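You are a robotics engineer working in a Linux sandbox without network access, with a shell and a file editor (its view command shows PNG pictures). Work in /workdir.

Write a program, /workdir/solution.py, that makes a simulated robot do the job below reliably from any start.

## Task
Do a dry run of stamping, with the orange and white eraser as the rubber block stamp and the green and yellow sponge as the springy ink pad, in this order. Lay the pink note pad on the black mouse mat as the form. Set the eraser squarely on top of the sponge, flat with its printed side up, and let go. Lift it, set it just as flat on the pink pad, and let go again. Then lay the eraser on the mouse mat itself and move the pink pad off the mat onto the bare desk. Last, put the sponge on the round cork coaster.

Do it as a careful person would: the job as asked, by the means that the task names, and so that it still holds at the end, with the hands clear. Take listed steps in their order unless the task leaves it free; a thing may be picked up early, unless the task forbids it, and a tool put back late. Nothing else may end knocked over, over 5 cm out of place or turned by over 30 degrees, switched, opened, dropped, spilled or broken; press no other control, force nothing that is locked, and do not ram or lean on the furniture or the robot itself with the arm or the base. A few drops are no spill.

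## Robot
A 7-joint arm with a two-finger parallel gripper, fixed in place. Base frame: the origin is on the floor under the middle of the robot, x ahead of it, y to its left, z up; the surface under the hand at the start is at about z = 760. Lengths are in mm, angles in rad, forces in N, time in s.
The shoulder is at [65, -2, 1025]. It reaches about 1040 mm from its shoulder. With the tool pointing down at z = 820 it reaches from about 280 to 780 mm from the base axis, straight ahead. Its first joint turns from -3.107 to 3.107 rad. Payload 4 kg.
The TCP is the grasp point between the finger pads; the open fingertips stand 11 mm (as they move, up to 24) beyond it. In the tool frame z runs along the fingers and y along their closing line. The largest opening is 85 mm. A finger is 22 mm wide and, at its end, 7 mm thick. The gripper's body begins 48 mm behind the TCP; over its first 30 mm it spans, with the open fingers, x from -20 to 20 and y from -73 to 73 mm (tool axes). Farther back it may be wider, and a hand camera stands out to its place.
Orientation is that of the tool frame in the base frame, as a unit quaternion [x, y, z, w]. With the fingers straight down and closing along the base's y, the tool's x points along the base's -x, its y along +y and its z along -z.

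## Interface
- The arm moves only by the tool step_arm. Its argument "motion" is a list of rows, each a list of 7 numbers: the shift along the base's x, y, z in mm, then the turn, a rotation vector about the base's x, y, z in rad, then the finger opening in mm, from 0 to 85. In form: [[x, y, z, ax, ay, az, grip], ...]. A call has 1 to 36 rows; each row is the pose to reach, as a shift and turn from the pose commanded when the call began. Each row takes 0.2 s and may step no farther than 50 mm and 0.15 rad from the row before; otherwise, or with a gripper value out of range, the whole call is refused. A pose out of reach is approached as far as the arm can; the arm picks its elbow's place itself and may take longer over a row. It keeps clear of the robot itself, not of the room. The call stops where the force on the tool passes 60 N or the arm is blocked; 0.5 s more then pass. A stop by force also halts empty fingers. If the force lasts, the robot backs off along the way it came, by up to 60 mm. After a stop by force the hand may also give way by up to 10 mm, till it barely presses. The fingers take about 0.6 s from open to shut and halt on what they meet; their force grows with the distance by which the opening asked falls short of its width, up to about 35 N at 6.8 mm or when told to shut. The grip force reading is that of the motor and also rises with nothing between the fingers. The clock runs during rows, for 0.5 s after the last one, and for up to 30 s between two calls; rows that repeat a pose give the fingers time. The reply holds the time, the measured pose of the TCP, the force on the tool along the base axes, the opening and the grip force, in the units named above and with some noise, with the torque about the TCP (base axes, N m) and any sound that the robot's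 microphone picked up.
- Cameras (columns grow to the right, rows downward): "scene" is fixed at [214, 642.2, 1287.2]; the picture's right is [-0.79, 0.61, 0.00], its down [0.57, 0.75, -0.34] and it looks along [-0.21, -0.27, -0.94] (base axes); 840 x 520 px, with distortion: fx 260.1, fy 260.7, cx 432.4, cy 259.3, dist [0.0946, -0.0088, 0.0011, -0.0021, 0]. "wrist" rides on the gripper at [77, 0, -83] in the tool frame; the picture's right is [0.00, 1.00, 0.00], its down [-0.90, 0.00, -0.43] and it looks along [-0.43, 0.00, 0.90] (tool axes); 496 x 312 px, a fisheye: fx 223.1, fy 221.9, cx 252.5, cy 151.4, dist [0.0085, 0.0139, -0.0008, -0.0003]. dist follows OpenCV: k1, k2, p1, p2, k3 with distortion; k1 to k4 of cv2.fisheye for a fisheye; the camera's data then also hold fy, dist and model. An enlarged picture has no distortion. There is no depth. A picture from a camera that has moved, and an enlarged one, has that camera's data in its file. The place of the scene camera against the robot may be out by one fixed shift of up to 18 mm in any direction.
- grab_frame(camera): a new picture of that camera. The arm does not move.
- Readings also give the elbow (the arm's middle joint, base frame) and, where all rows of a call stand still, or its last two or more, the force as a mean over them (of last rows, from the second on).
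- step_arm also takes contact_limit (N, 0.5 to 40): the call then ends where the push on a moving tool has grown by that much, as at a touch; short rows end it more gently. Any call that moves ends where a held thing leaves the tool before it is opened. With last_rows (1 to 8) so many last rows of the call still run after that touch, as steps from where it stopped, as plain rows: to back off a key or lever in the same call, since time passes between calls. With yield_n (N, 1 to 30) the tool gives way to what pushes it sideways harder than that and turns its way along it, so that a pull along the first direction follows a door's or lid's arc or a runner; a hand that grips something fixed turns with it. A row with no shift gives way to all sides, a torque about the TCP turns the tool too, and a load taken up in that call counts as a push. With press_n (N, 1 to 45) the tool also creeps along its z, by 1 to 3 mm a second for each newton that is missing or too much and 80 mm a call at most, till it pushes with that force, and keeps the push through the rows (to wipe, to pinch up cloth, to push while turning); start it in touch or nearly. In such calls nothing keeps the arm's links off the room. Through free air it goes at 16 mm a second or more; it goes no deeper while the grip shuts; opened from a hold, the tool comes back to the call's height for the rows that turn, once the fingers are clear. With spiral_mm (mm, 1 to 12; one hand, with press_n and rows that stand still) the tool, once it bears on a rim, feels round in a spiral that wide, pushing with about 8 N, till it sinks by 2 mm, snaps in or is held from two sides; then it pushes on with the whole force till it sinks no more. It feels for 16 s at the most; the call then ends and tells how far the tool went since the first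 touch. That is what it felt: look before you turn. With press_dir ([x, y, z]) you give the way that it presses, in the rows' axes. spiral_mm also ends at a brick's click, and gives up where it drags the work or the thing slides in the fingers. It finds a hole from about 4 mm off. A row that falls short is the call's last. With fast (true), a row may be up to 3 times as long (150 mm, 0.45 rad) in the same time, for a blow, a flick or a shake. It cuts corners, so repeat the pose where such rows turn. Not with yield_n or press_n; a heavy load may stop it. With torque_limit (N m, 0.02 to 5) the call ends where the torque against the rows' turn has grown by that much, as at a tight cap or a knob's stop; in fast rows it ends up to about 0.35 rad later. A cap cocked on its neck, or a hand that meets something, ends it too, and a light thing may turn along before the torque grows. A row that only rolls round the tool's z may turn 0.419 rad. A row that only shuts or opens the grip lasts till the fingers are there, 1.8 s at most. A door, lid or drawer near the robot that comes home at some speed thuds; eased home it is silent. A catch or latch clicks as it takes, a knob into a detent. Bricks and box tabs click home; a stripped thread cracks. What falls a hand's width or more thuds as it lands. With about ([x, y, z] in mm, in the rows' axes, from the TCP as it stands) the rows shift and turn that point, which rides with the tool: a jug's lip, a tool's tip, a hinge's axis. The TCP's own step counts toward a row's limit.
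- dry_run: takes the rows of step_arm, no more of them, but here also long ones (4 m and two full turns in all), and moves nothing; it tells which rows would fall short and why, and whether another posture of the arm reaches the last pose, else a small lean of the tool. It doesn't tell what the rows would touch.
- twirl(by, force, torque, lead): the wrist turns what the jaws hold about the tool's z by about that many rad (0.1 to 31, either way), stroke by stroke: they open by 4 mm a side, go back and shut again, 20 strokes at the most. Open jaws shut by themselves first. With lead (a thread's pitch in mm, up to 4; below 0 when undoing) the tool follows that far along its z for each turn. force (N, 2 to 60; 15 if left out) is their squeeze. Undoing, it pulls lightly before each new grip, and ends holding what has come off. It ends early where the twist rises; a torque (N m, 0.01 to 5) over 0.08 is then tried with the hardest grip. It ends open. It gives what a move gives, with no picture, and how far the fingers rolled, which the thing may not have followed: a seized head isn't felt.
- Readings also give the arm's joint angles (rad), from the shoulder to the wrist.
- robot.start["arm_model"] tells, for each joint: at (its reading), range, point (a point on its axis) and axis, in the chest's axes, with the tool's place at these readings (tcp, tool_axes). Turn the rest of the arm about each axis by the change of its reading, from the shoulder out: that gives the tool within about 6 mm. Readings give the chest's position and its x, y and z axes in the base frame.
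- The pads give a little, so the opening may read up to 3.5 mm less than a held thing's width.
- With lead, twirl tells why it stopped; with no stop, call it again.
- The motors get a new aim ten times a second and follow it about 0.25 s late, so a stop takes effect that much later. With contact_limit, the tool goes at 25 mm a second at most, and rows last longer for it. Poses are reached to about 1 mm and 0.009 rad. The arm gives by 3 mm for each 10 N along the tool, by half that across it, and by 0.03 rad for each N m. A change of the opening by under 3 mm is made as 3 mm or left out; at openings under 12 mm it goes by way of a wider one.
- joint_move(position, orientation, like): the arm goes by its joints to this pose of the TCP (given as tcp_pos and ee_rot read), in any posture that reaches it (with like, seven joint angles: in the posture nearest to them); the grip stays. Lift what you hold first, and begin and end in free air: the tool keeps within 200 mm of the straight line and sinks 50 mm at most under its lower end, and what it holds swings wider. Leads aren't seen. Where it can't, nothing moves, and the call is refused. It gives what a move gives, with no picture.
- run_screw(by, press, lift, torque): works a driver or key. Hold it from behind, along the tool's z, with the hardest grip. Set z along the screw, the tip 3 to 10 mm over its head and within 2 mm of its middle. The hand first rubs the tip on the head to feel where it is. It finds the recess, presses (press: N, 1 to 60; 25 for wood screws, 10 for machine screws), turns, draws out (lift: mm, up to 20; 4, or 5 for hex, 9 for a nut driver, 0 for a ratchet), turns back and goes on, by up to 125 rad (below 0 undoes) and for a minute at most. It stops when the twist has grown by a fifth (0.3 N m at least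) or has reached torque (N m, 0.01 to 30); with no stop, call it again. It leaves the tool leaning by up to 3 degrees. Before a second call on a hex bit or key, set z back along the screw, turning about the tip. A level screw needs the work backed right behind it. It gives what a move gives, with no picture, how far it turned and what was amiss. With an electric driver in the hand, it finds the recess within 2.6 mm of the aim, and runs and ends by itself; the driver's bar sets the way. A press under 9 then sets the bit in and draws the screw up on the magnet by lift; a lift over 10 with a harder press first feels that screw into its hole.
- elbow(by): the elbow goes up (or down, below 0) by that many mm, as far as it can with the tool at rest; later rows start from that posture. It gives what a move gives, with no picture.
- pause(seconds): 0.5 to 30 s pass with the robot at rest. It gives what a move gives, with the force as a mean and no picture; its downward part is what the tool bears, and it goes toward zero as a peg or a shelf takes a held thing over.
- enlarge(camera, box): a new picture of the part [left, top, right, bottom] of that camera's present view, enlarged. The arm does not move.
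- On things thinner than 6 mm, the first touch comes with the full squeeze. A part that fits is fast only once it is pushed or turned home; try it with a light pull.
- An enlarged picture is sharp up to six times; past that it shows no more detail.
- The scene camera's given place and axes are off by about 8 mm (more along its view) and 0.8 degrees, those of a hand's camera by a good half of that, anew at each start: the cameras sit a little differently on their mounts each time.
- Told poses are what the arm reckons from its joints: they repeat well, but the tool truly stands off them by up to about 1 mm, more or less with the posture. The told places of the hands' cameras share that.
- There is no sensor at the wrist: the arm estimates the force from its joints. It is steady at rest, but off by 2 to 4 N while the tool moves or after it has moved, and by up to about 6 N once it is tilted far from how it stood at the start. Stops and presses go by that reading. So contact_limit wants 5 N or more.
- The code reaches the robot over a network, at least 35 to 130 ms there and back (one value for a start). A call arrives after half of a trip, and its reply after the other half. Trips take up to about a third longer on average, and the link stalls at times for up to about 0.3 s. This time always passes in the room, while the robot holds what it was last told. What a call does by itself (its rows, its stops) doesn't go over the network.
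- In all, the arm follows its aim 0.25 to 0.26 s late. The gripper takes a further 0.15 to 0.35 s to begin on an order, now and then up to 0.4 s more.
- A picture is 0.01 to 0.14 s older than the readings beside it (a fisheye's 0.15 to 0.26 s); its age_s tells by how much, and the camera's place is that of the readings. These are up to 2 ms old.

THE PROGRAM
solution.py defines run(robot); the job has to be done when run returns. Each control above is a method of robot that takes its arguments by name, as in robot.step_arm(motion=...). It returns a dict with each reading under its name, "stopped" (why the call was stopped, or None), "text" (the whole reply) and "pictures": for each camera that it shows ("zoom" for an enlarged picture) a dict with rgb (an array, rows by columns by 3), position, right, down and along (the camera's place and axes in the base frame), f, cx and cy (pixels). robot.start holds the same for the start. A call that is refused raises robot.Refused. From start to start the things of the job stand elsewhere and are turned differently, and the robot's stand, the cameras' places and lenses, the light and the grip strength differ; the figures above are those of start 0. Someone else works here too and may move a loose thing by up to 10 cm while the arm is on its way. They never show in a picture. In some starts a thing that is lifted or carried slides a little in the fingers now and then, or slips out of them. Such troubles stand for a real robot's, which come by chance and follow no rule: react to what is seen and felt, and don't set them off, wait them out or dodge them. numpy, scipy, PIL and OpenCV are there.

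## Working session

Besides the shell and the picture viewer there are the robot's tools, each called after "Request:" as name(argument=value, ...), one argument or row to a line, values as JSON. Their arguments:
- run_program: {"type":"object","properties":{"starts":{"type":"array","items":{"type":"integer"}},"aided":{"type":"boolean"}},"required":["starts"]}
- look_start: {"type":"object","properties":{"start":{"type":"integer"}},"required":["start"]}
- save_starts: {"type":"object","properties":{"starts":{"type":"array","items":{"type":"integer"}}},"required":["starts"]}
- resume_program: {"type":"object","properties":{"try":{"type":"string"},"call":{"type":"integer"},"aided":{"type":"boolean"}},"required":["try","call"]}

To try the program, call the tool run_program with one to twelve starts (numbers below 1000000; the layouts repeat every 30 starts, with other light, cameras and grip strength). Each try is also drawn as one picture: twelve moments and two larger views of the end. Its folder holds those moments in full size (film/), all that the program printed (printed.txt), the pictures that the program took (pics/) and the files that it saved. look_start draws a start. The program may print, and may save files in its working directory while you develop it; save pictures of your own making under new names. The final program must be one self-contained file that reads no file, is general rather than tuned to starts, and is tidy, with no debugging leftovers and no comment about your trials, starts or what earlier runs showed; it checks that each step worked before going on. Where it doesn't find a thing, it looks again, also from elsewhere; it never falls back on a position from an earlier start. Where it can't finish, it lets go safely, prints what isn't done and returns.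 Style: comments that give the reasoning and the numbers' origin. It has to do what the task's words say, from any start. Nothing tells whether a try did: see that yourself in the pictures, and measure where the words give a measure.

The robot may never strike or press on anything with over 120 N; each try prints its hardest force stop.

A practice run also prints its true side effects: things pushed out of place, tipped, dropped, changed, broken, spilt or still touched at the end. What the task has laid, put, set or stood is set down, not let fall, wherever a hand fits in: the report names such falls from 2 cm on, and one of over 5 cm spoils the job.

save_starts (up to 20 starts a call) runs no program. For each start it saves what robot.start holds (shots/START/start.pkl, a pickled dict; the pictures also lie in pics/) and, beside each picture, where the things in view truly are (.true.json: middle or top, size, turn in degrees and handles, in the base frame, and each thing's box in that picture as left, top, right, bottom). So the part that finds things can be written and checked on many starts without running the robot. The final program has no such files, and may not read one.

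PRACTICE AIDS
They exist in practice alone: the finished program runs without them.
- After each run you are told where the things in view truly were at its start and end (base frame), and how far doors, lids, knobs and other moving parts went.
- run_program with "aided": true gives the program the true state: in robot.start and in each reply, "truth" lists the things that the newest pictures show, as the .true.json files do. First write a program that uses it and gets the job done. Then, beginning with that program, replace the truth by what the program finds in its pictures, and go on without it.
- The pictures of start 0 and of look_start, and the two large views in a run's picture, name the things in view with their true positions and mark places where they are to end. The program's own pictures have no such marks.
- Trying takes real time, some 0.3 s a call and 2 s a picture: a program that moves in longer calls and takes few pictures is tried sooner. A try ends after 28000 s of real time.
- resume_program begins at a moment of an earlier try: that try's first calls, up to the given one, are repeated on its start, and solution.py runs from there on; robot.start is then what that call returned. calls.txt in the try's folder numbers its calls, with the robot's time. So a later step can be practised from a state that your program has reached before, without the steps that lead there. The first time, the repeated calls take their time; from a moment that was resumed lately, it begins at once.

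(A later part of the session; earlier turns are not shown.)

```bash
cd /workdir; sed -n 420,800p dev/main.py
```

```text
    def see_wood(self, view):
        """A cell is bare once any picture has shown wood there; others may have had it hidden."""
        near = np.linalg.norm(self.points - view.camera.pos, axis=-1) < 2.2 * view.f     # pixels under 2.2 mm
        self.bare_wood |= near & (view.sample(wooden(view), self.points) > 0.5)

    def see_things(self, view, held=None):
        """Note which of the three loose things the picture shows, and return them."""
        seen = []
        for thing in (SPONGE, PAD, ERASER):     # the eraser last: it may lie on the others
            if thing is held:
                continue
            others = (thing, held, ERASER)
            heights, ground = self.heights(without=others), self.known_heights(without=others)
            poses = []
            # A guess holds good if it lies at the height of what the map has under it. Where the map
            # is not sure that it is bare, the thing may as well lie on what is known to be there.
            for level in (0, COASTER.height, MAT.height + PAD.height, self.ON_DESK):
                for pose in guesses(view, thing, self.level + level):
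                    under = self.cells(pose.apply(thing.sole * 0.6))
                    rises = {np.median(heights[under]) - level, np.median(ground[under]) - level}
                    poses += [pose.shifted(rise * UP) for rise in rises if -2 < rise < 5]
            poses = [pose for pose in poses if -30 < self.frame.local(pose.pos)[1] < self.BACK]
            sighting, old = best_sighting(view, thing, poses, height_doubt=0), self.poses.get(thing)
            # A partial view is less exact, so it only confirms the last sighting where it can. Farther from
            # that than anybody would move the thing, it is taken for a chance likeness.
            whole = sighting and sighting.fit > 0.7
            if old and not whole and thing not in self.unseen and confirms(view, thing, old):
                seen.append(thing)
            elif whole or (sighting and old and sighting.pose.distance(old) < 150):
                self.note(thing, sighting.pose)
                seen.append(thing)
        return seen

    def find_mat(self, view):
        """Roughly, as the black rectangle of its size that is best framed by wood."""
        dark, wood = (view.sample(colour(view), self.points)[::2, ::2] for colour in (black, wooden))
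        offsets = grid(*[np.arange(-220, 221, 2 * self.CELL)] * 2, [0])[:, :, 0]
        best = (0.6, None)      # a mat in full view scores about 1.7
        for turn in np.arange(-0.4, 0.41, 0.05):
            outside = (np.abs(offsets @ spin(turn))[..., :2] - MAT.size[:2] / 2).max(-1)
            inside, border = (mask / mask.sum() for mask in (outside < 0, np.abs(outside - 7) < 7))
            score = (cv2.filter2D(dark - 2 * wood, -1, inside, borderType=cv2.BORDER_CONSTANT)
                     + cv2.filter2D(wood, -1, border, borderType=cv2.BORDER_CONSTANT))
            if score.max() > best[0]:
                middle = self.points[::2, ::2][np.unravel_index(score.argmax(), score.shape)]
                best = (score.max(), Pose(middle, spin(self.frame.yaw + turn)))
        return best[1]

    def see_mat(self, view):
        """Map what stands on the mat, besides the things of the job.

        The mouse is as black as the cloth, but bluer, and it has an outline where the cloth is even.
        """
        points, grain = self.points + MAT.height * UP, view.grain(self.poses[MAT].pos)
        smooth = cv2.GaussianBlur(view.rgb, (0, 0), 2 / grain) + 2
        blue = view.sample(np.log(smooth[..., 2] / smooth[..., 1]), points)
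        slope = view.sample(np.hypot(*np.gradient(np.log(view.g + 6))), points)
        things = {thing: pose for thing, pose in self.poses.items() if thing is not MAT}
        cloth = self.cover(MAT, -8) & ~self.hidden(view, things)
        bluish = cloth & (blue > np.median(blue[cloth]) + 0.1)
        # White is the maker's print on the cloth, unless it is a glint beside a wide bluish patch.
        white = view.sample((view.light > 0.4) & (np.abs(view.red) < 0.25) & (view.blue < 0), points) > 0.1
        glints = morph(morph(bluish & ~white, cv2.MORPH_OPEN, 20 / self.CELL), cv2.MORPH_DILATE, 36 / self.CELL)
        cloth &= ~morph(white & ~glints, cv2.MORPH_DILATE, 10 / self.CELL)
        edges = cloth & (slope > 4 * np.median(slope[cloth]))
        # Coloured light makes the cloth bluer too, but without edges.
        odd = edges | (cloth & bluish & morph(edges, cv2.MORPH_DILATE, 16 / self.CELL))
        odd = ndimage.binary_fill_holes(morph(odd, cv2.MORPH_CLOSE, 14 / self.CELL))
        # The outline has gaps; the hull of a thick patch and the edges round it closes them.
        cores, count = ndimage.label(morph(odd, cv2.MORPH_OPEN, 28 / self.CELL))
        hulls = np.zeros(odd.shape, np.uint8)
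        for core in range(1, count + 1):
            body = np.argwhere(odd & morph(cores == core, cv2.MORPH_DILATE, 30 / self.CELL))
            # What is seen of it may be its top, which stands a tenth nearer to the camera than it seems.
            body = np.vstack([body, 0.9 * body + 0.1 * np.array(self.cells(view.camera.pos))])
            cv2.fillConvexPoly(hulls, cv2.convexHull(np.rint(body[:, ::-1]).astype(np.int32)), 1)
        # The last 6 mm of a rounded black thing fade into the cloth.
        self.bare_mat = ~odd & ~morph(hulls, cv2.MORPH_DILATE, 12 / self.CELL)
        # Being rounded, it has its full height only some 14 mm inside that rim.
        self.mouse = np.minimum(10 + 2.5 * self.CELL * ndimage.distance_transform_edt(~self.bare_mat), self.ON_MAT)

    def see_coaster(self, view):
        """Whether the picture shows the coaster, or a strip of it where it was seen last; notes its place.

        Cork has the desk's colour, but is several times as speckled.
        """
        brightness = np.log(view.rgb[..., 1] + 8)
        speckle = np.abs(cv2.GaussianBlur(brightness, (0, 0), 0.8) - cv2.GaussianBlur(brightness, (0, 0), 2.5))
        speckle = cv2.medianBlur(np.clip(4000 * speckle, 0, 255).astype(np.uint8), 11)
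        # Small dark spots belong to the cork. Cables and the edges of things would look speckled too.
        spots = ndimage.label(~wooden(view), np.ones((3, 3)))[0]
        wood = morph((spots == 0) | (np.bincount(spots.ravel()) < 60)[spots], cv2.MORPH_ERODE, 9)
        if not wood.any():
            return False
        cork = speckle > 2.2 * np.percentile(speckle[wood], 30) + 8
        evidence = view.sample(wood * np.where(cork, 1, -1), self.points + COASTER.height * UP)
        kernel = disc(COASTER.size[0] / self.CELL).astype(np.float32)
        # The score is the share of the disc that shows cork, less the share that shows plain wood.
        score = np.where(self.depth < self.BACK, cv2.filter2D(evidence, -1, kernel / kernel.sum()), -1)
        best = Pose(self.points[np.unravel_index(score.argmax(), score.shape)], self.frame.axes)
        old = self.poses.get(COASTER)
        before = score[self.cells(old.pos)] if old else 0
        # A partial view fits many places, so it only counts against the old one where it is far better.
        if score.max() > 0.9 or score.max() > max(before, 0) + (0.35 if old else 0.5):
            self.note(COASTER, best)
            return True
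        return before > 0.01

    def places(self, thing, support):
        """The poses in which a thing may be set on a support."""
        base = self.free_spot(thing, support) if support in (MAT, DESK) else self.poses[support]
        # Any turn suits the round coaster; elsewhere the sides are set parallel, on the sponge lengthwise.
        step = np.pi / 12 if support is COASTER else QUARTER if PAD in (thing, support) else np.pi
        return [base.then(Pose(support.height * UP, spin(turn))) for turn in np.arange(0, 6.2, step)]

    def free_spot(self, thing, support):
        """The nearest spot on the mat or the bare desk with room for a thing and the fingers."""
        free = (np.abs(self.heights(without=(thing,)) - support.height) < 1) & (self.depth > -3)
        # The hand needs more room than the fingers beside the computer and under the monitor.
        free &= (self.beyond_mat() < -30) & (self.depth < 300)
        if support is DESK:     # well off the mat, and out of the way of the sponge and the fingers round it
            free &= ~self.cover(MAT, 15) & ~self.cover(COASTER, 40)
        room = ndimage.distance_transform_edt(free) * self.CELL
        footprint = (100, 76) if thing is PAD else (62, 50)     # with the open fingers
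        room = ndimage.minimum_filter(room, (np.array(footprint) // self.CELL).astype(int) | 1)
        if room.max() == 0:
            raise Mishap(f"there is no room on the {support.name}")
        # A long way is a risk too: a mm more to spare is worth 25 mm of it.
        score = np.minimum(room, 15) - np.linalg.norm(self.points - self.poses[thing].pos, axis=-1) / 25
        score[room == 0] = -np.inf
        return Pose(self.points[np.unravel_index(score.argmax(), score.shape)], self.frame.axes)

    def rests_on(self, thing, support):
        """Whether a thing was last seen where the task wants it."""
        pose, base = self.poses[thing], self.frame if support is DESK else self.poses[support]
        top = base.pos[2] + support.height
        # It would not lie flat with a rim on anything higher. The eraser does not count: it lies on top.
        highest = self.level + self.known_heights(without=(thing, ERASER))[self.cover(thing, 3)].max()
        if abs(pose.pos[2] - top) > 4 or highest > top + 1:
            return False
        if support is DESK:
            return True
        if support is MAT:
            return not (self.cover(thing) & ~self.cover(MAT)).any()
        # "Squarely": in the middle, and lengthwise along the sponge.
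        askew = support is SPONGE and abs(wrap(pose.yaw - base.yaw, np.pi)) > 0.15
        return pose.distance(base) < (20 if support is COASTER else 10) and not askew

    def route(self, thing, outline, start, goal, turn):
        """Points 10 mm apart along the way on which a thing would come to least harm if it slipped out.

        That way keeps over level, low ground, off the front edge and away from the monitor at the back.
        """
        cell, depth, points = 2 * self.CELL, self.depth[::2, ::2], self.points[::2, ::2]
        heights = np.minimum(self.heights(without=(thing,)), 60)[::2, ::2]
        swept = np.vstack([outline @ spin(start.yaw - self.frame.yaw + t).T for t in np.linspace(0, turn, 9)])
        kernel = np.zeros((41, 41), np.uint8)
        cv2.fillConvexPoly(kernel, cv2.convexHull(np.rint(swept[:, 1::-1] / cell + 20).astype(np.int32)), 1)
        top = cv2.dilate(heights, cv2.dilate(kernel, disc(16 / cell)))
        bottom = cv2.erode(heights, disc(thing.size[0] / 2 / cell))
        # It would tumble off a step, and worst off the mouse; a fall off the desk could not be put right at all.
        ground = (top - bottom) / 3 + top / 20 + 15 * (top > 40)
        cost = (1 + ground + np.maximum(depth - 180, 0) / 10 + np.exp(np.minimum(45 - depth, 60) / 10)).ravel()
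        index = np.arange(cost.size).reshape(heights.shape)
        pairs = [(index[1:], index[:-1], 1), (index[:, 1:], index[:, :-1], 1),
                 (index[1:, 1:], index[:-1, :-1], 2 ** 0.5), (index[1:, :-1], index[:-1, 1:], 2 ** 0.5)]
        graph = sum(sparse.csr_matrix((length * (cost[a] + cost[b]).ravel(), (a.ravel(), b.ravel())), (cost.size,) * 2)
                    for a, b, length in pairs)
        first, last = (index[tuple(i // 2 for i in self.cells(pose.pos))] for pose in (start, goal))
        toward_goal = sparse.csgraph.dijkstra(graph, directed=False, indices=last, return_predecessors=True)[1]
        nodes = [first]
        while nodes[-1] != last:
            nodes.append(toward_goal[nodes[-1]])
        path = ndimage.gaussian_filter1d(points.reshape(-1, 3)[nodes], 2, axis=0, mode="nearest")
        path = np.vstack([start.pos, path[2:-2], goal.pos])[:, :2]
        run = np.r_[0, np.cumsum(np.linalg.norm(np.diff(path, axis=0), axis=1))]
        marks = np.linspace(0, run[-1], int(run[-1] / 10) + 2)
        return np.column_stack([np.interp(marks, run, axis) for axis in path.T] + [np.full(len(marks), self.level)])


# -------------------------------------------------------------------------------------- the arm

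# From the robot's description.
SHOULDER = np.array([60.0, 0.0, 1025.0])
UPPER_ARM, FOREARM = 421.0, 314.0
WRIST = 309.0                               # from the wrist's middle to the TCP
REACH = 720.0                               # from the shoulder to the wrist; 735 with a straight elbow
CAMERA = np.array([77.0, 0.0, -83.0])       # in the tool frame
LOOK_DOWN = 0.445                           # the lean at which the camera looks straight down
WIDEST = 85.0                               # opening of the fingers
WIDEST_ROLL = 2.3                           # of the hand at work; the last joint's limit is 3.05
DESK_LEVEL = 760.0                          # roughly; it is measured before anything is picked up


def azimuth(point):
    return np.arctan2(point[1] - SHOULDER[1], point[0] - SHOULDER[0])


def tool_axes(yaw, lean):
    """The fingers close level; the camera's side faces `yaw`, and the fingers lean toward it."""
    c, s = np.cos(lean), np.sin(lean)
    return spin(yaw) @ np.array([[c, 0, s], [0, -1, 0], [s, 0, -c]])


def lean_of(tool):
    return np.arctan2(tool.axes[2, 0], -tool.axes[2, 2])


def facing(tool):
    """How far the camera's side is turned from straight outward: about the last joint's angle."""
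    return wrap(tool.yaw - azimuth(tool.pos))


def stretch(tool):
    return np.linalg.norm(tool.apply(-WRIST * UP) - SHOULDER)


def bend(tool):
    """How far the wrist is bent down from the forearm's line, and how far aside, with the elbow up.

    It must not be straightened and bent back up: the last joints would wind themselves to their limits.
    """
    wrist, length = tool.apply(-WRIST * UP), stretch(tool)
    cosine = (length ** 2 + FOREARM ** 2 - UPPER_ARM ** 2) / (2 * length * FOREARM)
    forearm = np.arccos((SHOULDER - wrist)[2] / length) - np.arccos(min(cosine, 1))     # from straight down
    out, aside, up = tool.axes[:, 2] @ spin(azimuth(wrist))
    return forearm - np.arctan2(out, -up), np.arcsin(aside)


def eased(tool, least=0.3):
    """The pose with as much less lean as it takes to keep the wrist bent down."""
    while bend(tool)[0] < least and lean_of(tool) > 0.02:
        tool = Pose(tool.pos, tool_axes(tool.yaw, lean_of(tool) - 0.02))
    return tool


def fingertip(opening):
    """How far the fingertips stand beyond the TCP: they swing on links of 57 mm, 24 beyond at most."""
    return 24 - 57.15 + np.sqrt(57.15 ** 2 - (opening / 2 - 5.5) ** 2)


def hand_outline(opening):
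    """Points on the hand, in the tool frame."""
    tip, y = fingertip(opening), opening / 2
    parts = [grid([-11, 0, 11], [y, y + 7], [tip]),                     # fingertip
             grid([-11, 0, 11], [y + 11], [tip - 12]),                  # the finger's sloping back
             grid([-11, 0, 11], [y, y + 18], [tip - 24]),
             grid([-14, 0, 14], [y, y + 14, y + 27], [tip - 37]),       # knuckle
             grid([-20, 20], [0, 35, 73], [-48]),                       # body
             grid([-45, 95], [0, 45], [-83]),                           # camera
             grid([-45, 45], [0, 45], [-200, -WRIST])]                  # wrist
    half = np.vstack([part.reshape(-1, 3) for part in parts])
    return np.vstack([half, half * [1, -1, 1]])


class Grip:
    """A way to hold a thing; `tool` is the tool's pose in the thing's frame."""

    def __init__(self, thing, quarters, lean):
        self.thing, self.width = thing, thing.size[1 - quarters % 2]
        self.opening, self.shut = min(self.width + 16, WIDEST), self.width - thing.squeeze
        # The fingers reach as far down the sides as they can without touching what lies under them.
        # The sponge is high enough to leave more, since it gives and its fingers shut farther.
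        tip, spare = fingertip(self.width if thing is not SPONGE else self.shut), 5 if thing is SPONGE else 1.3
        axes = tool_axes(quarters * QUARTER, lean)
        pos = -axes[:, 2] * (tip - thing.height / 2)
        pos[2] = spare + tip * np.cos(lean) + 11 * np.sin(lean)
        self.tool = Pose(pos, axes)
        self.cost = 10 * abs(lean - thing.lean) + (self.width - thing.size[1]) / 8

    def outline(self, opening):
        """Points on the hand and the thing, in the thing's frame."""
        return np.vstack([self.tool.apply(hand_outline(opening)), self.thing.sole])


def swing(grip, start, goal):
    """The turn that takes a held thing from one pose to another within the last joint's range."""
    first, last = start.then(grip.tool), goal.then(grip.tool)
    return facing(last) - facing(first) + wrap(azimuth(last.pos) - azimuth(first.pos))


def turning(path, start, turn):
    """Level poses along a path, turning evenly."""
    return [Pose(pos, spin(start.yaw + part)) for pos, part in zip(path, np.linspace(0, turn, len(path)))]


class Arm:
    """Moves of the tool, given as poses whose closing line is level."""

    def __init__(self, robot):
        self.robot, self.opening, self.gains = robot, WIDEST, np.ones(3)
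        self.read(robot.start)

    def read(self, reply):
        self.tool = Pose(np.array(reply["tcp_pos"]), Rotation.from_quat(reply["ee_rot"]).as_matrix())
        self.width, self.force = reply["grip_width"], reply["grip_force"]
        joints = reply["joint angles"]
        self.swivel, self.roll = joints[2], joints[4] + joints[6]       # of the elbow, and of the hand

    def rows(self, poses, speed):
        """Tool poses 0.2 s apart. The yaw goes the way round that keeps the last joint in its range."""
        keys = np.array([[*p.pos, facing(p), lean_of(p)] for p in [self.tool, *poses]])
        # Near half a turn, only the joints tell which way round the hand is wound.
        wound = np.r_[True, np.abs(keys[1:, 3]) > WIDEST_ROLL + 0.3]
        keys[wound, 3] = self.roll + wrap(keys[wound, 3] - self.roll)
        keys[:, 3] += np.unwrap([azimuth(key) for key in keys])
        steps = np.diff(keys, axis=0)
        time = np.r_[0, np.cumsum(np.maximum(np.linalg.norm(steps[:, :3], axis=1) / (0.2 * speed),
                                             np.linalg.norm(steps[:, 3:], axis=1) / 0.13) + 1e-6)]
        ticks = np.linspace(0, time[-1], int(time[-1]) + 2)[1:]
        rows = np.column_stack([np.interp(ticks, time, column) for column in keys.T])
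        return [Pose(row[:3], tool_axes(*row[3:])) for row in rows]

    def move(self, *poses, speed=200.0, feel=False):
        """Go through these poses. With `feel`, stop at a touch, and return whether there was one."""
        rows = self.rows(poses, speed)
        rows += rows[-1:] * 3       # arm and camera each lag by 0.25 s: a picture has to find both at rest
        for first in range(0, len(rows), 36):
            motion = [[*(row.pos - self.tool.pos).tolist(),
                       *Rotation.from_matrix(row.axes @ self.tool.axes.T).as_rotvec().tolist(), float(self.opening)]
                      for row in rows[first:first + 36]]
            # 6 N is just clear of the force estimate's drift.
            reply = self.robot.step_arm(motion=motion, **({"contact_limit": 6} if feel else {}))
            self.read(reply)
            if reply["stopped"]:
                if feel:
                    return True
                raise Mishap(reply["stopped"])
        if np.linalg.norm(self.tool.pos - poses[-1].pos) > 8:
            raise Mishap("the arm fell short of its aim")
        return False

    def glide(self, *poses):
        """Go through poses in free air with an empty hand, wrist bent and elbow up."""
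        if abs(self.swivel) > 0.6:
            self.read(self.robot.elbow(by=200))
        # The same posture can be had with the first and third joints both half round, close to their limits.
        if abs(self.swivel) > 2 and abs(self.roll) < WIDEST_ROLL:
            self.read(self.robot.joint_move(position=self.tool.pos.tolist(),
                                            orientation=Rotation.from_matrix(self.tool.axes).as_quat().tolist(),
                                            like=[float(azimuth(self.tool.pos)), 0, 0, 2, 0, 1, self.roll]))
        least = min(0.3, bend(self.tool)[0], bend(poses[-1])[0])
        self.move(*[eased(row, least) for row in self.rows(poses, 200)[:-1]], poses[-1])

    def fingers(self, opening):
        self.opening = opening
        self.read(self.robot.step_arm(motion=[[0, 0, 0, 0, 0, 0, float(opening)]]))

    def holds(self, grip):
        """Empty fingers stop at the opening asked and report under 1 N; the soft sponge gives 4 N or more."""
        return self.force > 2 and self.width < grip.width + 3

    def withdraw(self, distance):
        """Back out along the tool's axis, the one way in which the hand sweeps no new room."""
        self.move(self.tool.shifted(-distance * self.tool.axes[:, 2]), speed=120)

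    def look(self, box, mount):
        return View(self.robot.enlarge(camera="wrist", box=box)["pictures"]["zoom"], mount, self.gains)


def viewpoint(target, height, yaw, lean=LOOK_DOWN):
    """The tool pose from which the camera looks at a point from `height` above it."""
    axes = tool_axes(yaw, lean)
    camera = target + height * (UP - np.tan(lean - LOOK_DOWN) * spin(yaw)[:, 0])
    return Pose(camera - axes @ CAMERA, axes)


# -------------------------------------------------------------------------------------- the job

STEPS = [(PAD, MAT), (ERASER, SPONGE), (ERASER, PAD), (ERASER, MAT), (PAD, DESK), (SPONGE, COASTER)]
ATTEMPTS = 8
LEANS = (0, 0.25, LOOK_DOWN, 0.61, 0.75, 0.9)
TRAVEL = 95.0       # height of the TCP over the desk with an empty hand: the fingers clear the mouse
CLEARANCE = 14.0    # under a carried thing: room for it to slide and tilt, yet no fall to speak of
SHORT = 130.0       # from this far off, a carried thing does not yet hide its place


class Job:
    def __init__(self, robot):
        self.arm, self.refused = Arm(robot), robot.Refused
        self.mount, self.desk = np.zeros(6), None
```

```bash
cd /workdir; sed -n 800,1165p dev/main.py
```

```text
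        self.mount, self.desk = np.zeros(6), None
        self.grip = self.source = None      # while something is held: how, and where it came from
        self.blocked = []                   # tool poses that the fingers could not get down to

    # ---- looking

    def look(self, box=CLOSE):
        """Take a picture and enter it in the map; returns it with the things that it shows."""
        view = self.arm.look(box, self.mount)
        if not self.grip:
            self.desk.see_wood(view)
        return view, self.desk.see_things(view, self.grip and self.grip.thing)

    def travel(self, tool):
        """Go to a pose with an empty hand, first rising clear of all that lies on the desk."""
        low = self.desk.level + TRAVEL - self.arm.tool.pos[2]
        if low > 5:
            self.arm.withdraw(low / -self.arm.tool.axes[2, 2])
        self.arm.glide(tool)

    def station(self, x, depth=45.0):
        """Look straight down from over the front of the desk; the fingers then hide only the floor."""
        frame = self.desk.frame
        self.travel(eased(viewpoint(frame.apply(np.array([x, depth, 0])), 300, frame.yaw + QUARTER)))

    def look_over(self, pose, back=0.0):
        """Look at a place from 230 above, standing `back`, and farther if reach, monitor or computer ask it."""
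        desk, heading = self.desk, azimuth(pose.pos)
        for distance in np.arange(back, 400, 10):
            tool = eased(viewpoint(pose.pos - distance * spin(heading)[:, 0], 230, heading))
            cell = desk.cells(tool.pos)
            if (stretch(tool) < REACH - 20 and desk.depth[cell] < desk.SCREEN_DEPTH - 100
                    and desk.beyond_mat()[cell] < -70):
                break
        self.travel(tool)
        return self.look()

    def find(self, thing):
        """Look for a thing where it was last seen, then from stations along the desk."""
        def shown(view, seen):
            return self.desk.see_coaster(view) if thing is COASTER else thing in seen

        if thing in self.desk.poses and shown(*self.look_over(self.desk.poses[thing])):
            return
        self.desk.poses.pop(thing, None)
        mat = self.desk.frame.local(self.desk.poses[MAT].pos)[0]
        # Never past the middle of the mat, where the computer stands; each picture spans 600.
        offsets = (560, 280, 0) if thing is COASTER else (280, 560, 0)
        for depth, offset in grid([45, 140], offsets).reshape(-1, 2):
            self.station(mat - np.sign(mat) * offset, depth)
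            if shown(*self.look(AHEAD)) and shown(*self.look_over(self.desk.poses[thing])):
                return
        self.desk.poses.pop(thing, None)
        raise Mishap(f"the {thing.name} is not to be found")

    def sight_pad(self, attempt):
        """Find the note pad before anything is known, from a ring close round the robot, where the air is free."""
        def on_ring(heading, radius=340.0):
            # Farther round than 1.3 rad, the upper arm would meet the scene camera's mast.
            heading = np.clip(heading, -1.3, 1.3)
            return np.r_[SHOULDER[:2], DESK_LEVEL + 260] + radius * spin(heading)[:, 0]

        def sight(heading, box):
            # Along the ring, since a long chord would pass over the robot itself.
            now = azimuth(self.arm.tool.pos)
            stops = np.linspace(now, heading, 2 + int(abs(heading - now) / 0.7))[1:]
            self.arm.glide(*[Pose(on_ring(stop), tool_axes(stop, LOOK_DOWN)) for stop in stops])
            view = self.arm.look(box, self.mount)
            near = [pose for pose in guesses(view, PAD, DESK_LEVEL) if np.linalg.norm(pose.pos - SHOULDER) < REACH]
            sighting = best_sighting(view, PAD, near, height_doubt=8)
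            return view, sighting.pose if sighting and sighting.fit > 0.7 else None

        # The camera's colour cast is not known yet. It is seldom strong, but a new attempt tries another.
        self.arm.gains = np.array([1, 1, (1, 1.1, 0.9)[attempt % 3]])
        # Draw in before the camera swings round.
        start = self.arm.tool
        ahead = azimuth(start.pos)
        self.arm.move(Pose(on_ring(ahead, np.linalg.norm((start.pos - SHOULDER)[:2])), start.axes),
                      Pose(on_ring(ahead), start.axes))
        for heading in sorted((-1.2, -0.6, 0.0, 0.45, 0.9, 1.3), key=lambda h: abs(h - ahead)):
            # Pink light in the computer can pass for the pad once, but not from two places.
            first = sight(heading, WIDE)[1]
            if first:
                view, second = sight(azimuth(first.pos), CLOSE)
                if second and second.distance(first) < 40:
                    self.arm.gains = white_balance(view, second)
                    return second
        raise Mishap("the note pad is not to be found")

    def calibrate(self, pad):
        """Measure the camera's mount and the desk's height on the note pad; returns the pad's pose.

        Turning the hand half round shows the mount's shift, and a change of height its tilt.
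        """
        heading, views, sightings = azimuth(pad.pos), [], []

        def add_view(height, turn, lean):
            self.arm.glide(viewpoint(pad.pos, height, heading + turn, lean))
            view = self.arm.look(NARROW, self.mount)
            sighting = best_sighting(view, PAD, guesses(view, PAD, DESK_LEVEL), height_doubt=8)
            if not sighting:
                raise Mishap("the note pad is out of sight")
            views.append(view)
            sightings.append(sighting)
            return sighting.pose

        pad = add_view(280, -QUARTER, LOOK_DOWN)
        add_view(200, QUARTER, LOOK_DOWN)
        add_view(220, 0, 0.2)
        pad = solve_mount(views, sightings)[1]
        # These pictures give the height to about 12 mm; a light touch on the pad gives it to half a mm.
        self.arm.opening = 20.0
        tip = PAD.height + fingertip(self.arm.opening)
        self.arm.move(Pose(pad.pos + (tip + 25) * UP, tool_axes(heading, 0)))
        touched = self.arm.move(self.arm.tool.shifted(-50 * UP), speed=10, feel=True)
        level = self.arm.tool.pos[2] - tip
        self.arm.withdraw(60)
        self.arm.opening = WIDEST
        add_view(200, 0, 0)
        mount, pad, error = solve_mount(views, sightings, level)
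        if not touched or error > 1.0:      # 0.3 is usual
            raise Mishap("the note pad did not lie still while the camera was calibrated")
        self.mount = mount
        return Pose(np.r_[pad.pos[:2], level], pad.axes)

    def survey(self, attempt):
        """Calibrate, then find the desk's edge and the mat from over the pad."""
        pad = self.calibrate(self.sight_pad(attempt))
        self.arm.glide(eased(viewpoint(pad.pos, 320, azimuth(pad.pos))))
        view = self.arm.look(WIDE, self.mount)
        self.desk = Desk(front_edge(view, pad))
        self.desk.note(PAD, pad)
        self.station(0)
        view = self.arm.look(WIDE, self.mount)
        mat = self.desk.find_mat(view)
        if mat is None:
            raise Mishap("the mouse mat is not to be found")
        self.desk.poses[MAT] = mat
        self.look(AHEAD)

    def survey_mat(self):
        """Measure the mat from over its front, and map afresh what lies on it."""
        desk = self.desk
        self.station(desk.frame.local(desk.poses[MAT].pos)[0])
        view = self.arm.look(AHEAD, self.mount)
        sighting = best_sighting(view, MAT, [desk.poses[MAT]], height_doubt=0)
        if not sighting:
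            raise Mishap("the mouse mat is not where it seemed to be")
        desk.poses[MAT] = sighting.pose
        desk.see_wood(view)
        desk.see_things(view)
        desk.see_mat(view)

    # ---- planning

    def plan(self, thing, support, grips):
        """The grip and the place that leave the hand most room, at the place and, if not yet held, at the thing."""
        desk = self.desk
        heights = desk.heights(without=(thing,))
        swollen = [(cv2.dilate(heights, disc(2 * margin / desk.CELL)), weight)
                   for margin, weight in ((2, 0.3), (6, 0.05), (12, 0.01))]

        def strain(grip, pose):
            tool, points = pose.then(grip.tool), pose.apply(grip.outline(grip.opening))
            if stretch(tool) > REACH or abs(facing(tool)) > WIDEST_ROLL or bend(tool)[0] < 0.15:
                return np.inf
            cells, rise = desk.cells(points), points[:, 2] - desk.level
            crowding = sum(weight * np.maximum(map_[cells] - rise - 4, 0).sum() for map_, weight in swollen)
            overhead = np.minimum(desk.depth[cells] - desk.SCREEN_DEPTH, rise + CLEARANCE - desk.SCREEN_HEIGHT)
            crowding += 0.3 * np.maximum(overhead, 0).sum()
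            # What the fingers have felt counts for more than what the map shows.
            crowding += 20 * sum(tool.distance(old) < 20 and abs(wrap(tool.yaw - old.yaw, np.pi)) < 0.4
                                 for old in self.blocked)
            return crowding + abs(facing(tool)) + max(stretch(tool) - 680, 0) / 5

        def keeps_wrist_bent(grip, place):
            on_the_way = [bend(pose.then(grip.tool)) for pose in turning(path, source, swing(grip, source, place))]
            return all(np.hypot(max(down, 0), aside) > 0.15 for down, aside in on_the_way)

        source, places = desk.poses[thing], desk.places(thing, support)
        path = desk.route(thing, thing.sole, source, places[0], 0)
        options = [(grip.cost + (0 if self.grip else strain(grip, source)), grip) for grip in grips]
        options = [(cost + strain(grip, place) + abs(wrap(place.yaw - source.yaw)), grip, place)
                   for cost, grip in options if cost < np.inf for place in places]
        for cost, grip, place in sorted(options, key=lambda option: option[0]):
            if cost < 400 and keeps_wrist_bent(grip, place):        # only computer and monitor cost that much
                return grip, place
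        raise Mishap(f"the hand cannot bring the {thing.name} to the {support.name}")

    # ---- handling

    def held_pose(self):
        pose = self.arm.tool.then(self.grip.tool.inverse())
        return Pose(pose.pos, spin(pose.yaw))

    def check_grip(self):
        if not self.arm.holds(self.grip):
            raise Mishap(f"the {self.grip.thing.name} is not in the fingers")

    def pick(self, grip):
        arm, thing = self.arm, grip.thing
        arm.opening = grip.opening
        above = (thing.height + CLEARANCE) * UP
        tool = self.desk.poses[thing].then(grip.tool)
        self.travel(tool.shifted(-(self.desk.level + TRAVEL + 15 - tool.pos[2]) / -tool.axes[2, 2] * tool.axes[:, 2]))
        # The last look is from just above the thing, since it may be moved at any time.
        expected = self.desk.poses[thing]
        if arm.move(tool.shifted(above), speed=25, feel=True):
            raise Mishap(f"something is in the way above the {thing.name}")
        view, seen = self.look()
        source = self.desk.poses[thing]
        turn = wrap(source.yaw - expected.yaw, QUARTER if thing is PAD else np.pi)
        if (thing not in seen or source.distance(expected) > 12 or abs(turn) > 0.2
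                or abs(source.pos[2] - expected.pos[2]) > 4):
            raise Mishap(f"the {thing.name} is no longer where it was")
        self.desk.poses[thing] = source = Pose(source.pos, spin(expected.yaw + turn))
        tool = source.then(grip.tool)
        arm.move(tool.shifted(above))
        if arm.move(tool, speed=15, feel=True) and arm.tool.pos[2] > tool.pos[2] + 3:
            self.blocked.append(tool)
            raise Mishap(f"the fingers met something beside the {thing.name}")
        arm.fingers(grip.shut)
        self.grip, self.source = grip, source
        self.check_grip()
        arm.move(arm.tool.shifted(CLEARANCE * UP), speed=50)
        self.check_grip()
        # The squashed sponge has no straight edges to check.
        if thing is not SPONGE and not confirms(self.look()[0], thing, self.held_pose()):
            raise Mishap(f"the {thing.name} does not sit in the fingers as it should")

    def carry(self, goal, short=0.0):
        """Carry the held thing just clear of the ground to over `goal`, or to `short` of it."""
        desk, grip, start = self.desk, self.grip, self.held_pose()
        turn, outline = swing(grip, start, goal), grip.outline(grip.width)
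        poses = turning(desk.route(grip.thing, outline[outline[:, 2] < 25], start, goal, turn), start, turn)
        heights = cv2.dilate(np.minimum(desk.heights(without=(grip.thing,)), desk.ON_MAT), disc(10 / desk.CELL))
        needed = [(heights[desk.cells(pose.apply(outline))] - outline[:, 2]).max() for pose in poses]
        rise = ndimage.maximum_filter1d(needed, 3) + CLEARANCE      # a step early, since the arm rounds corners
        poses = [pose.shifted(up * UP).then(grip.tool) for pose, up in zip(poses, rise)
                 if pose.distance(goal) >= short]
        if poses:
            self.arm.move(*poses, speed=100)
        self.check_grip()

    def bring(self, support, place):
        """Carry the held thing to over its place, watching whether that has been moved."""
        desk, grip = self.desk, self.grip
        if support in (MAT, DESK):
            self.carry(place)
            return place
        for short in (SHORT, 0, 0, 0):
            self.carry(place, short)
            before = desk.poses[support]
            view, seen = self.look()
            if support is COASTER:
                # This slanting, partial view is good to 8 mm: enough to tell a move, not to better the place.
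                if short and desk.see_coaster(view) and desk.poses[COASTER].distance(before) < 12:
                    desk.poses[COASTER] = before
            elif support not in seen and not short:
                self.carry(place.shifted(-SHORT * spin(self.arm.tool.yaw)[:, 0]))
                if support not in self.look()[1]:
                    break
            desk.poses[grip.thing] = self.held_pose()
            place = self.plan(grip.thing, support, [grip])[1]
            if not short and desk.poses[support].distance(before) < 5:
                self.carry(place)
                return place
        raise Mishap(f"the {support.name} is no longer there")

    def set_down(self, place):
        """Lower the held thing till it touches, let go and back out."""
        arm, grip = self.arm, self.grip
        # The touch is felt late and faintly, so aim below. The sponge would give by 2.5 mm before that is
        # felt, and it creeps sideways under the least press; so aim a hair short, and ease off after a touch.
        soft = grip.thing is SPONGE or place.pos[2] > self.desk.level + SPONGE.height - 5
        tool = place.then(grip.tool)
        if arm.move(tool.shifted((0.8 if soft else -6) * UP), speed=10, feel=True) and soft:
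            arm.move(arm.tool.shifted(2 * UP))
        if arm.tool.pos[2] > tool.pos[2] + CLEARANCE and place is not self.source:
            raise Mishap(f"something lies where the {grip.thing.name} is to go")
        arm.fingers(grip.opening)
        self.desk.suppose(grip.thing, place)
        self.grip = None
        arm.withdraw(90)

    def free_hand(self):
        """After a mishap: put a thing that is still held back where it came from, and rise."""
        if self.grip and self.arm.holds(self.grip):
            try:
                self.carry(self.source)
                self.set_down(self.source)
            except Mishap:
                if self.arm.holds(self.grip):
                    self.arm.move(self.arm.tool.shifted(-60 * UP), speed=10, feel=True)
        if self.grip:
            self.desk.suppose(self.grip.thing, self.held_pose())
            self.arm.fingers(self.grip.opening)
            self.grip = None
        if self.desk and self.arm.tool.pos[2] < self.desk.level + TRAVEL - 5:
            self.arm.withdraw(80)

    def shows(self, thing, support, view, seen):
        """Whether this picture shows a thing lying on its support as the task asks."""
        desk = self.desk
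        support_seen = desk.see_coaster(view) if support is COASTER else support in seen + [MAT, DESK]
        return (thing in seen and support_seen and desk.rests_on(thing, support)
                and (thing is not ERASER or shows_print(view, desk.poses[thing])))

    def holds_good(self, thing, support):
        """Look a step's result over, if need be from two places, since glare comes and goes with the view."""
        return any(self.shows(thing, support, *self.look_over(self.desk.poses[thing], back)) for back in (0, 70))

    def transfer(self, thing, support, attempt):
        """Set a thing on a support and see that it lies there. After a mishap, first look for both."""
        desk = self.desk
        # Cork passes for bare desk until the coaster is on the map; by the last step that look is stale.
        if COASTER not in desk.poses or support is COASTER:
            self.find(COASTER)
        if support is MAT:
            self.survey_mat()
        for item in (support, thing):
            if item in (PAD, ERASER, SPONGE) and (attempt or item not in desk.poses):
                self.find(item)
        if support is PAD and not desk.rests_on(PAD, MAT):      # the form belongs on the mat
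            self.transfer(PAD, MAT, attempt)
        # What has failed twice is not tried the same way again.
        grips = [Grip(thing, quarters, lean) for quarters in range(4) for lean in LEANS[attempt // 2 % 3:]]
        grip, place = self.plan(thing, support, [grip for grip in grips if grip.width < WIDEST - 5])
        self.pick(grip)
        self.set_down(self.bring(support, place))
        if not (self.shows(thing, support, *self.look()) or self.holds_good(thing, support)):
            raise Mishap(f"the {thing.name} does not lie as it should on the {support.name}")

    def persist(self, action, first=0):
        """Call action(attempt) until it goes through without a mishap."""
        for attempt in range(first, ATTEMPTS):
            try:
                if attempt > first:
                    self.free_hand()
                return action(attempt)
            except (Mishap, self.refused) as mishap:
                print(f"Mishap: {mishap}")
        raise Mishap(f"gave up after {ATTEMPTS} attempts")


def run(robot):
    job, todo = Job(robot), list(STEPS)
    try:
        job.persist(job.survey)
        for review in range(3):
            while todo:
                job.persist(lambda attempt: job.transfer(*todo[0], attempt), first=review)
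                todo.pop(0)
            # The last three steps have to hold at the end. Looking at them also leaves the hand high and clear.
            todo = [step for step in STEPS[:2:-1] if not job.holds_good(*step)][::-1]
            if not todo:
                break
    except (Mishap, robot.Refused) as mishap:
        print(f"Stopped: {mishap}")
        with suppress(Mishap, robot.Refused):
            job.free_hand()
    print("Not done: " + ", ".join(f"{a.name} onto {b.name}" for a, b in todo) if todo else "Done.")
```

```bash
cd /workdir; cat dev/off.py; cat dev/shim.py; cat dev/probe_drop.py; ls runs | tail -20; ls runs/039_start170; grep -n -i "sponge\|Mishap" runs/039_start170/out.txt | tail -40
```

```text
import pickle,glob,sys,numpy as np,cv2
sys.path.insert(0,'/workdir/dev')
from main import *
TH={t.name:t for t in (PAD,ERASER,SPONGE,MAT,COASTER)}
def gains_of(pics):
    for p in pics:
        if 290<p['f']<310:
            v=View(p,np.zeros(6),np.ones(3))
            s=best_sighting(v,PAD,[q for q in guesses(v,PAD,DESK_LEVEL) if np.linalg.norm(q.pos-SHOULDER)<REACH],8)
            if s: return white_balance(v,s.pose)
    return np.ones(3)
def load(run):
    L=pickle.load(open(run+'/log.pkl','rb')); g=gains_of(l['pic'] for l in L)
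    for l in L: l['gains']=g
    return L
def view(l): return View(l['pic'],l['mount'],l['gains'])
def desk_at(L,i):
    l=L[i]; d=Desk(Pose(*l['frame']))
    for k in L[:i+1]:
        if k['frame'] is not None and not k['held']: d.see_wood(view(k))
    for n,p in l['poses'].items():
        if n=='mouse mat': d.poses[MAT]=Pose(*p)
    for n,p in l['poses'].items():
        if n!='mouse mat': d.note(TH[n],Pose(*p))
    return d


# ======== development shim (not part of the final program) ========
import pickle as _pickle, builtins as _bi, time as _time, traceback as _tb, sys as _sys
_out = open("out.txt", "w"); _LOG = []; _T = {}; _J = [None]
def print(*a):
    _bi.print(*a); dbg("PRINT", *a)
def dbg(*a): _bi.print(*a, file=_out, flush=True)
def _stack():
    f = _sys._getframe(2); n = []
    while f:
        if f.f_code.co_name in ("sight_pad","calibrate","survey","survey_mat","find","look_over","pick","bring","carry","set_down","transfer","free_hand","holds_good","roll"): n.append(f.f_code.co_name)
        f = f.f_back
    return "/".join(n[::-1][-2:])
_NAMES = {"note pad":"sticky notes","eraser":"eraser","sponge":"sponge","mouse mat":"mouse mat","coaster":"coaster"}
class _Robot:
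    def __init__(s, r): s.r = r; s.start = r.start; s.Refused = r.Refused; s.n = 0; s.last = r.start
    def step_arm(s, **k):
        s.n += 1; r = s.r.step_arm(**k); s.last = r
        dbg(f"  [{s.n}] t={r['clock']:.0f} {_stack()} rows={len(k['motion'])} z={r['tcp_pos'][2]} w={r['grip_width']} f={r['grip_force']} F={r['ft_force']} q={np.round(r['joint angles'],1).tolist()}", r["stopped"] or "")
        return r
    def elbow(s, **k):
        s.n += 1; t = s.last['clock']; q = s.last['joint angles']; r = s.r.elbow(**k); s.last = r
        dbg(f"  [{s.n}] ELBOW dt={r['clock']-t:.1f} {np.round(q,1)} -> {np.round(r['joint angles'],1)}", r["stopped"] or ""); return r
    def joint_move(s, **k):
        s.n += 1; t = s.last['clock']; q = s.last['joint angles']; r = s.r.joint_move(**k); s.last = r
        dbg(f"  [{s.n}] JOINT_MOVE dt={r['clock']-t:.1f} {np.round(q,1)} -> {np.round(r['joint angles'],1)}", r["stopped"] or ""); return r
    def enlarge(s, **k):
        s.n += 1; r = s.r.enlarge(**k); j = _J[0]
        for t in r.get("truth") or []: _T[t["name"]] = t
        _LOG.append(dict(name=_stack(), n=s.n, pic=r["pictures"]["zoom"], truth=r.get("truth"), mount=j.mount, gains=j.arm.gains, box=k["box"],
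                         frame=j.desk and tuple(j.desk.frame), poses=j.desk and {t.name: tuple(p) for t, p in j.desk.poses.items()},
                         held=j.grip and j.grip.thing.name, held_pose=j.grip and tuple(j.held_pose()), read={a: b for a, b in s.last.items() if a not in ("pictures", "truth")}))
        dbg(f"  [{s.n}] PIC {len(_LOG)-1} {_stack()}")
        return r
def _wrapm(cls, name, after):
    f = getattr(cls, name)
    def g(self, *a, **k):
        t = _time.process_time(); r = f(self, *a, **k); after(self, r, _time.process_time() - t, *a); return r
    setattr(cls, name, g)
def _err(th, p):
    t = _T.get(_NAMES[th.name])
    return "" if not t else f" err={np.round(p.pos + [0,0,th.height/2] - t['centre'],1)} tilt={t.get('tilt')}"
def _uv(d, p): return f"{np.round(d.frame.local(p.pos))} yaw={np.degrees(wrap(p.yaw-d.frame.yaw)):.0f}"
_wrapm(Desk, "see_things", lambda d, r, t, *a: dbg(f"      sees ({t:.1f}s)", "; ".join(f"{th.name} {_uv(d, d.poses[th])}{_err(th, d.poses[th])}" for th in r)))
_wrapm(Desk, "see_coaster", lambda d, r, t, *a: dbg("      coaster", r, r and _uv(d, d.poses[COASTER]) + _err(COASTER, d.poses[COASTER])))
_wrapm(Job, "plan", lambda j, r, t, *a: dbg(f"    plan ({t:.1f}s) {a[0].name}->{a[1].name} width={r[0].width} lean={np.arctan2(r[0].tool.axes[2,0],-r[0].tool.axes[2,2]):.2f} toolyaw={np.degrees(wrap(r[1].then(r[0].tool).yaw-j.desk.frame.yaw)):.0f} place={_uv(j.desk, r[1])} stretch={stretch(r[1].then(r[0].tool)):.0f}"))
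_wrapm(Job, "calibrate", lambda j, r, t, *a: dbg("    mount", np.round(j.mount[:3], 1), np.round(np.degrees(j.mount[3:]), 2), "level", r.pos[2].round(1), _err(PAD, r)))
_MAPS = []
_wrapm(Desk, "route", lambda d, r, t, *a: _MAPS.append(dict(n=len(_LOG), name=a[0].name, h=np.minimum(d.heights(without=(a[0],)), 255).astype(np.uint8), path=np.column_stack(d.cells(r)))))
_init = Job.__init__
def _i(self, robot): _init(self, robot); _J[0] = self
Job.__init__ = _i
_run = run
def run(robot):
    try: _run(_Robot(robot))
    except Exception: dbg(_tb.format_exc()); _bi.print(_tb.format_exc()[-600:])
    finally:
        j = _J[0]
        if j.desk and MAT in j.desk.poses: _MAPS.append(dict(n=len(_LOG), name="end", h=np.minimum(j.desk.heights(), 255).astype(np.uint8), path=np.zeros((0, 2), int)))
        _pickle.dump(_LOG, open("log.pkl", "wb")); _pickle.dump(_MAPS, open("maps.pkl", "wb"))
import random as _random
_DROPPED = set(); _CUR = [None]
_transfer = Job.transfer
def _t(self, thing, support, attempt):
    _CUR[0] = (thing.name, support.name); return _transfer(self, thing, support, attempt)
Job.transfer = _t
_step = _Robot.step_arm
def _s(s, **k):
    j = _J[0]; m = k["motion"]
    if j.grip and _stack().endswith("carry") and len(m) > 6 and _CUR[0] not in _DROPPED and j.grip.thing.name in _WHICH and _random.random() < 0.7:
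        _DROPPED.add(_CUR[0]); n = _random.randrange(0, len(m) - 3)
        m = [list(r) for r in m[:n + 4]]
        for r in m[n:]: r[6] = float(j.grip.width + 4)
        r = _step(s, motion=m); r = dict(r); r["stopped"] = f"INJECTED {_CUR[0]} at {np.round(j.desk.frame.local(np.array(r['tcp_pos'])))}"
        return r
    return _step(s, **k)
_Robot.step_arm = _s
037_start180
037_start181
037_start182
037_start183
037_start184
037_start185
037_start186
037_start187
038_start164
038_start165
038_start166
038_start167
038_start168
038_start169
039_start165
039_start169
039_start170
039_start171
039_start172
039_start173
calls.txt
film
film.png
log.pkl
maps.pkl
out.txt
pics
printed.txt
solution.py
181:PRINT Mishap: stopped in row 5: the held thing left the tool; the commanded pose is now the measured one
208:    plan (0.3s) sponge->coaster width=66.0 lean=0.75 toolyaw=105 place=[-444.  326.    6.] yaw=-75 stretch=679
212:      sees (0.4s) sponge [299. 236.   3.] yaw=179 err=[-0.6 -2.1  0.5] tilt=None
218:PRINT Mishap: INJECTED ('sponge', 'coaster') at [-340.  204.   75.]
223:      sees (0.4s) sponge [-334.  190.    0.] yaw=99 err=[ -1.3  -8.7 -35.5] tilt=None
227:      sees (0.3s) sponge [-345.  187.    0.] yaw=100 err=[-11.5  -3.1 -35.5] tilt=None
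228:    plan (0.2s) sponge->coaster width=66.0 lean=0.61 toolyaw=105 place=[-444.  326.    6.] yaw=105 stretch=711
232:      sees (0.4s) sponge [-326.  184.    0.] yaw=99 err=[  0.2 -18.7 -35.5] tilt=None
233:PRINT Mishap: the sponge is no longer where it was
237:      sees (0.4s) sponge [-334.  190.    0.] yaw=99 err=[ -1.3  -8.8 -35.5] tilt=None
241:      sees (0.3s) sponge [-345.  187.    0.] yaw=100 err=[-11.6  -3.3 -35.5] tilt=None
242:    plan (0.2s) sponge->coaster width=66.0 lean=0.61 toolyaw=105 place=[-444.  326.    6.] yaw=105 stretch=711
246:      sees (0.4s) sponge [-325.  184.    0.] yaw=99 err=[  1.8 -19.3 -35.5] tilt=None
247:PRINT Mishap: the sponge is no longer where it was
251:      sees (0.3s) sponge [-334.  190.    0.] yaw=99 err=[ -0.9  -9.1 -35.5] tilt=None
255:      sees (0.4s) sponge [-345.  187.    0.] yaw=100 err=[-10.6  -3.1 -35.5] tilt=None
256:    plan (0.2s) sponge->coaster width=66.0 lean=0.61 toolyaw=105 place=[-444.  326.    6.] yaw=105 stretch=711
260:      sees (0.4s) sponge [-344.  181.    0.] yaw=99 err=[-14.1  -8.6 -35.5] tilt=None
263:PRINT Mishap: the fingers met something beside the sponge
267:      sees (0.3s) sponge [-334.  190.    0.] yaw=99 err=[ -0.5  -9.  -35.5] tilt=None
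272:      sees (0.4s) sponge [-349.  207.    0.] yaw=100 err=[  0.8  13.8 -35.5] tilt=None
273:    plan (0.2s) sponge->coaster width=66.0 lean=0.61 toolyaw=105 place=[-444.  326.    6.] yaw=105 stretch=711
277:      sees (0.3s) sponge [-349.  207.    0.] yaw=100 err=[ -0.2  12.8 -35.5] tilt=None
280:PRINT Mishap: the fingers met something beside the sponge
284:      sees (0.4s) sponge [-334.  189.    0.] yaw=98 err=[ -0.8  -9.4 -35.5] tilt=None
288:      sees (0.4s) sponge [-335.  208.    0.] yaw=99 err=[ 11.5   4.9 -35.5] tilt=None
289:    plan (0.3s) sponge->coaster width=66.0 lean=0.61 toolyaw=105 place=[-444.  326.    6.] yaw=105 stretch=711
293:      sees (0.4s) sponge [-335.  208.    0.] yaw=99 err=[ 11.5   4.9 -35.5] tilt=None
296:PRINT Mishap: the fingers met something beside the sponge
300:      sees (0.4s) sponge [-334.  190.    0.] yaw=98 err=[ -1.   -9.  -35.5] tilt=None
304:      sees (0.4s) sponge [-335.  209.    0.] yaw=99 err=[ 11.9   5.1 -35.5] tilt=None
305:    plan (0.2s) sponge->coaster width=66.0 lean=0.61 toolyaw=105 place=[-446.  326.    6.] yaw=105 stretch=712
309:      sees (0.4s) sponge [-352.  202.    0.] yaw=99 err=[ -5.2  12.  -35.5] tilt=None
310:PRINT Mishap: the sponge is no longer where it was
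314:      sees (0.4s) sponge [-334.  189.    0.] yaw=98 err=[ -1.   -9.5 -35.5] tilt=None
318:      sees (0.4s) sponge [-349.  207.    0.] yaw=99 err=[  0.8  13.5 -35.5] tilt=None
319:    plan (0.3s) sponge->coaster width=66.0 lean=0.61 toolyaw=120 place=[-444.  326.    6.] yaw=120 stretch=700
323:      sees (0.4s) sponge [-349.  207.    0.] yaw=99 err=[  0.8  13.5 -35.5] tilt=None
326:PRINT Mishap: the fingers met something beside the sponge
329:PRINT Not done: sponge onto coaster
```

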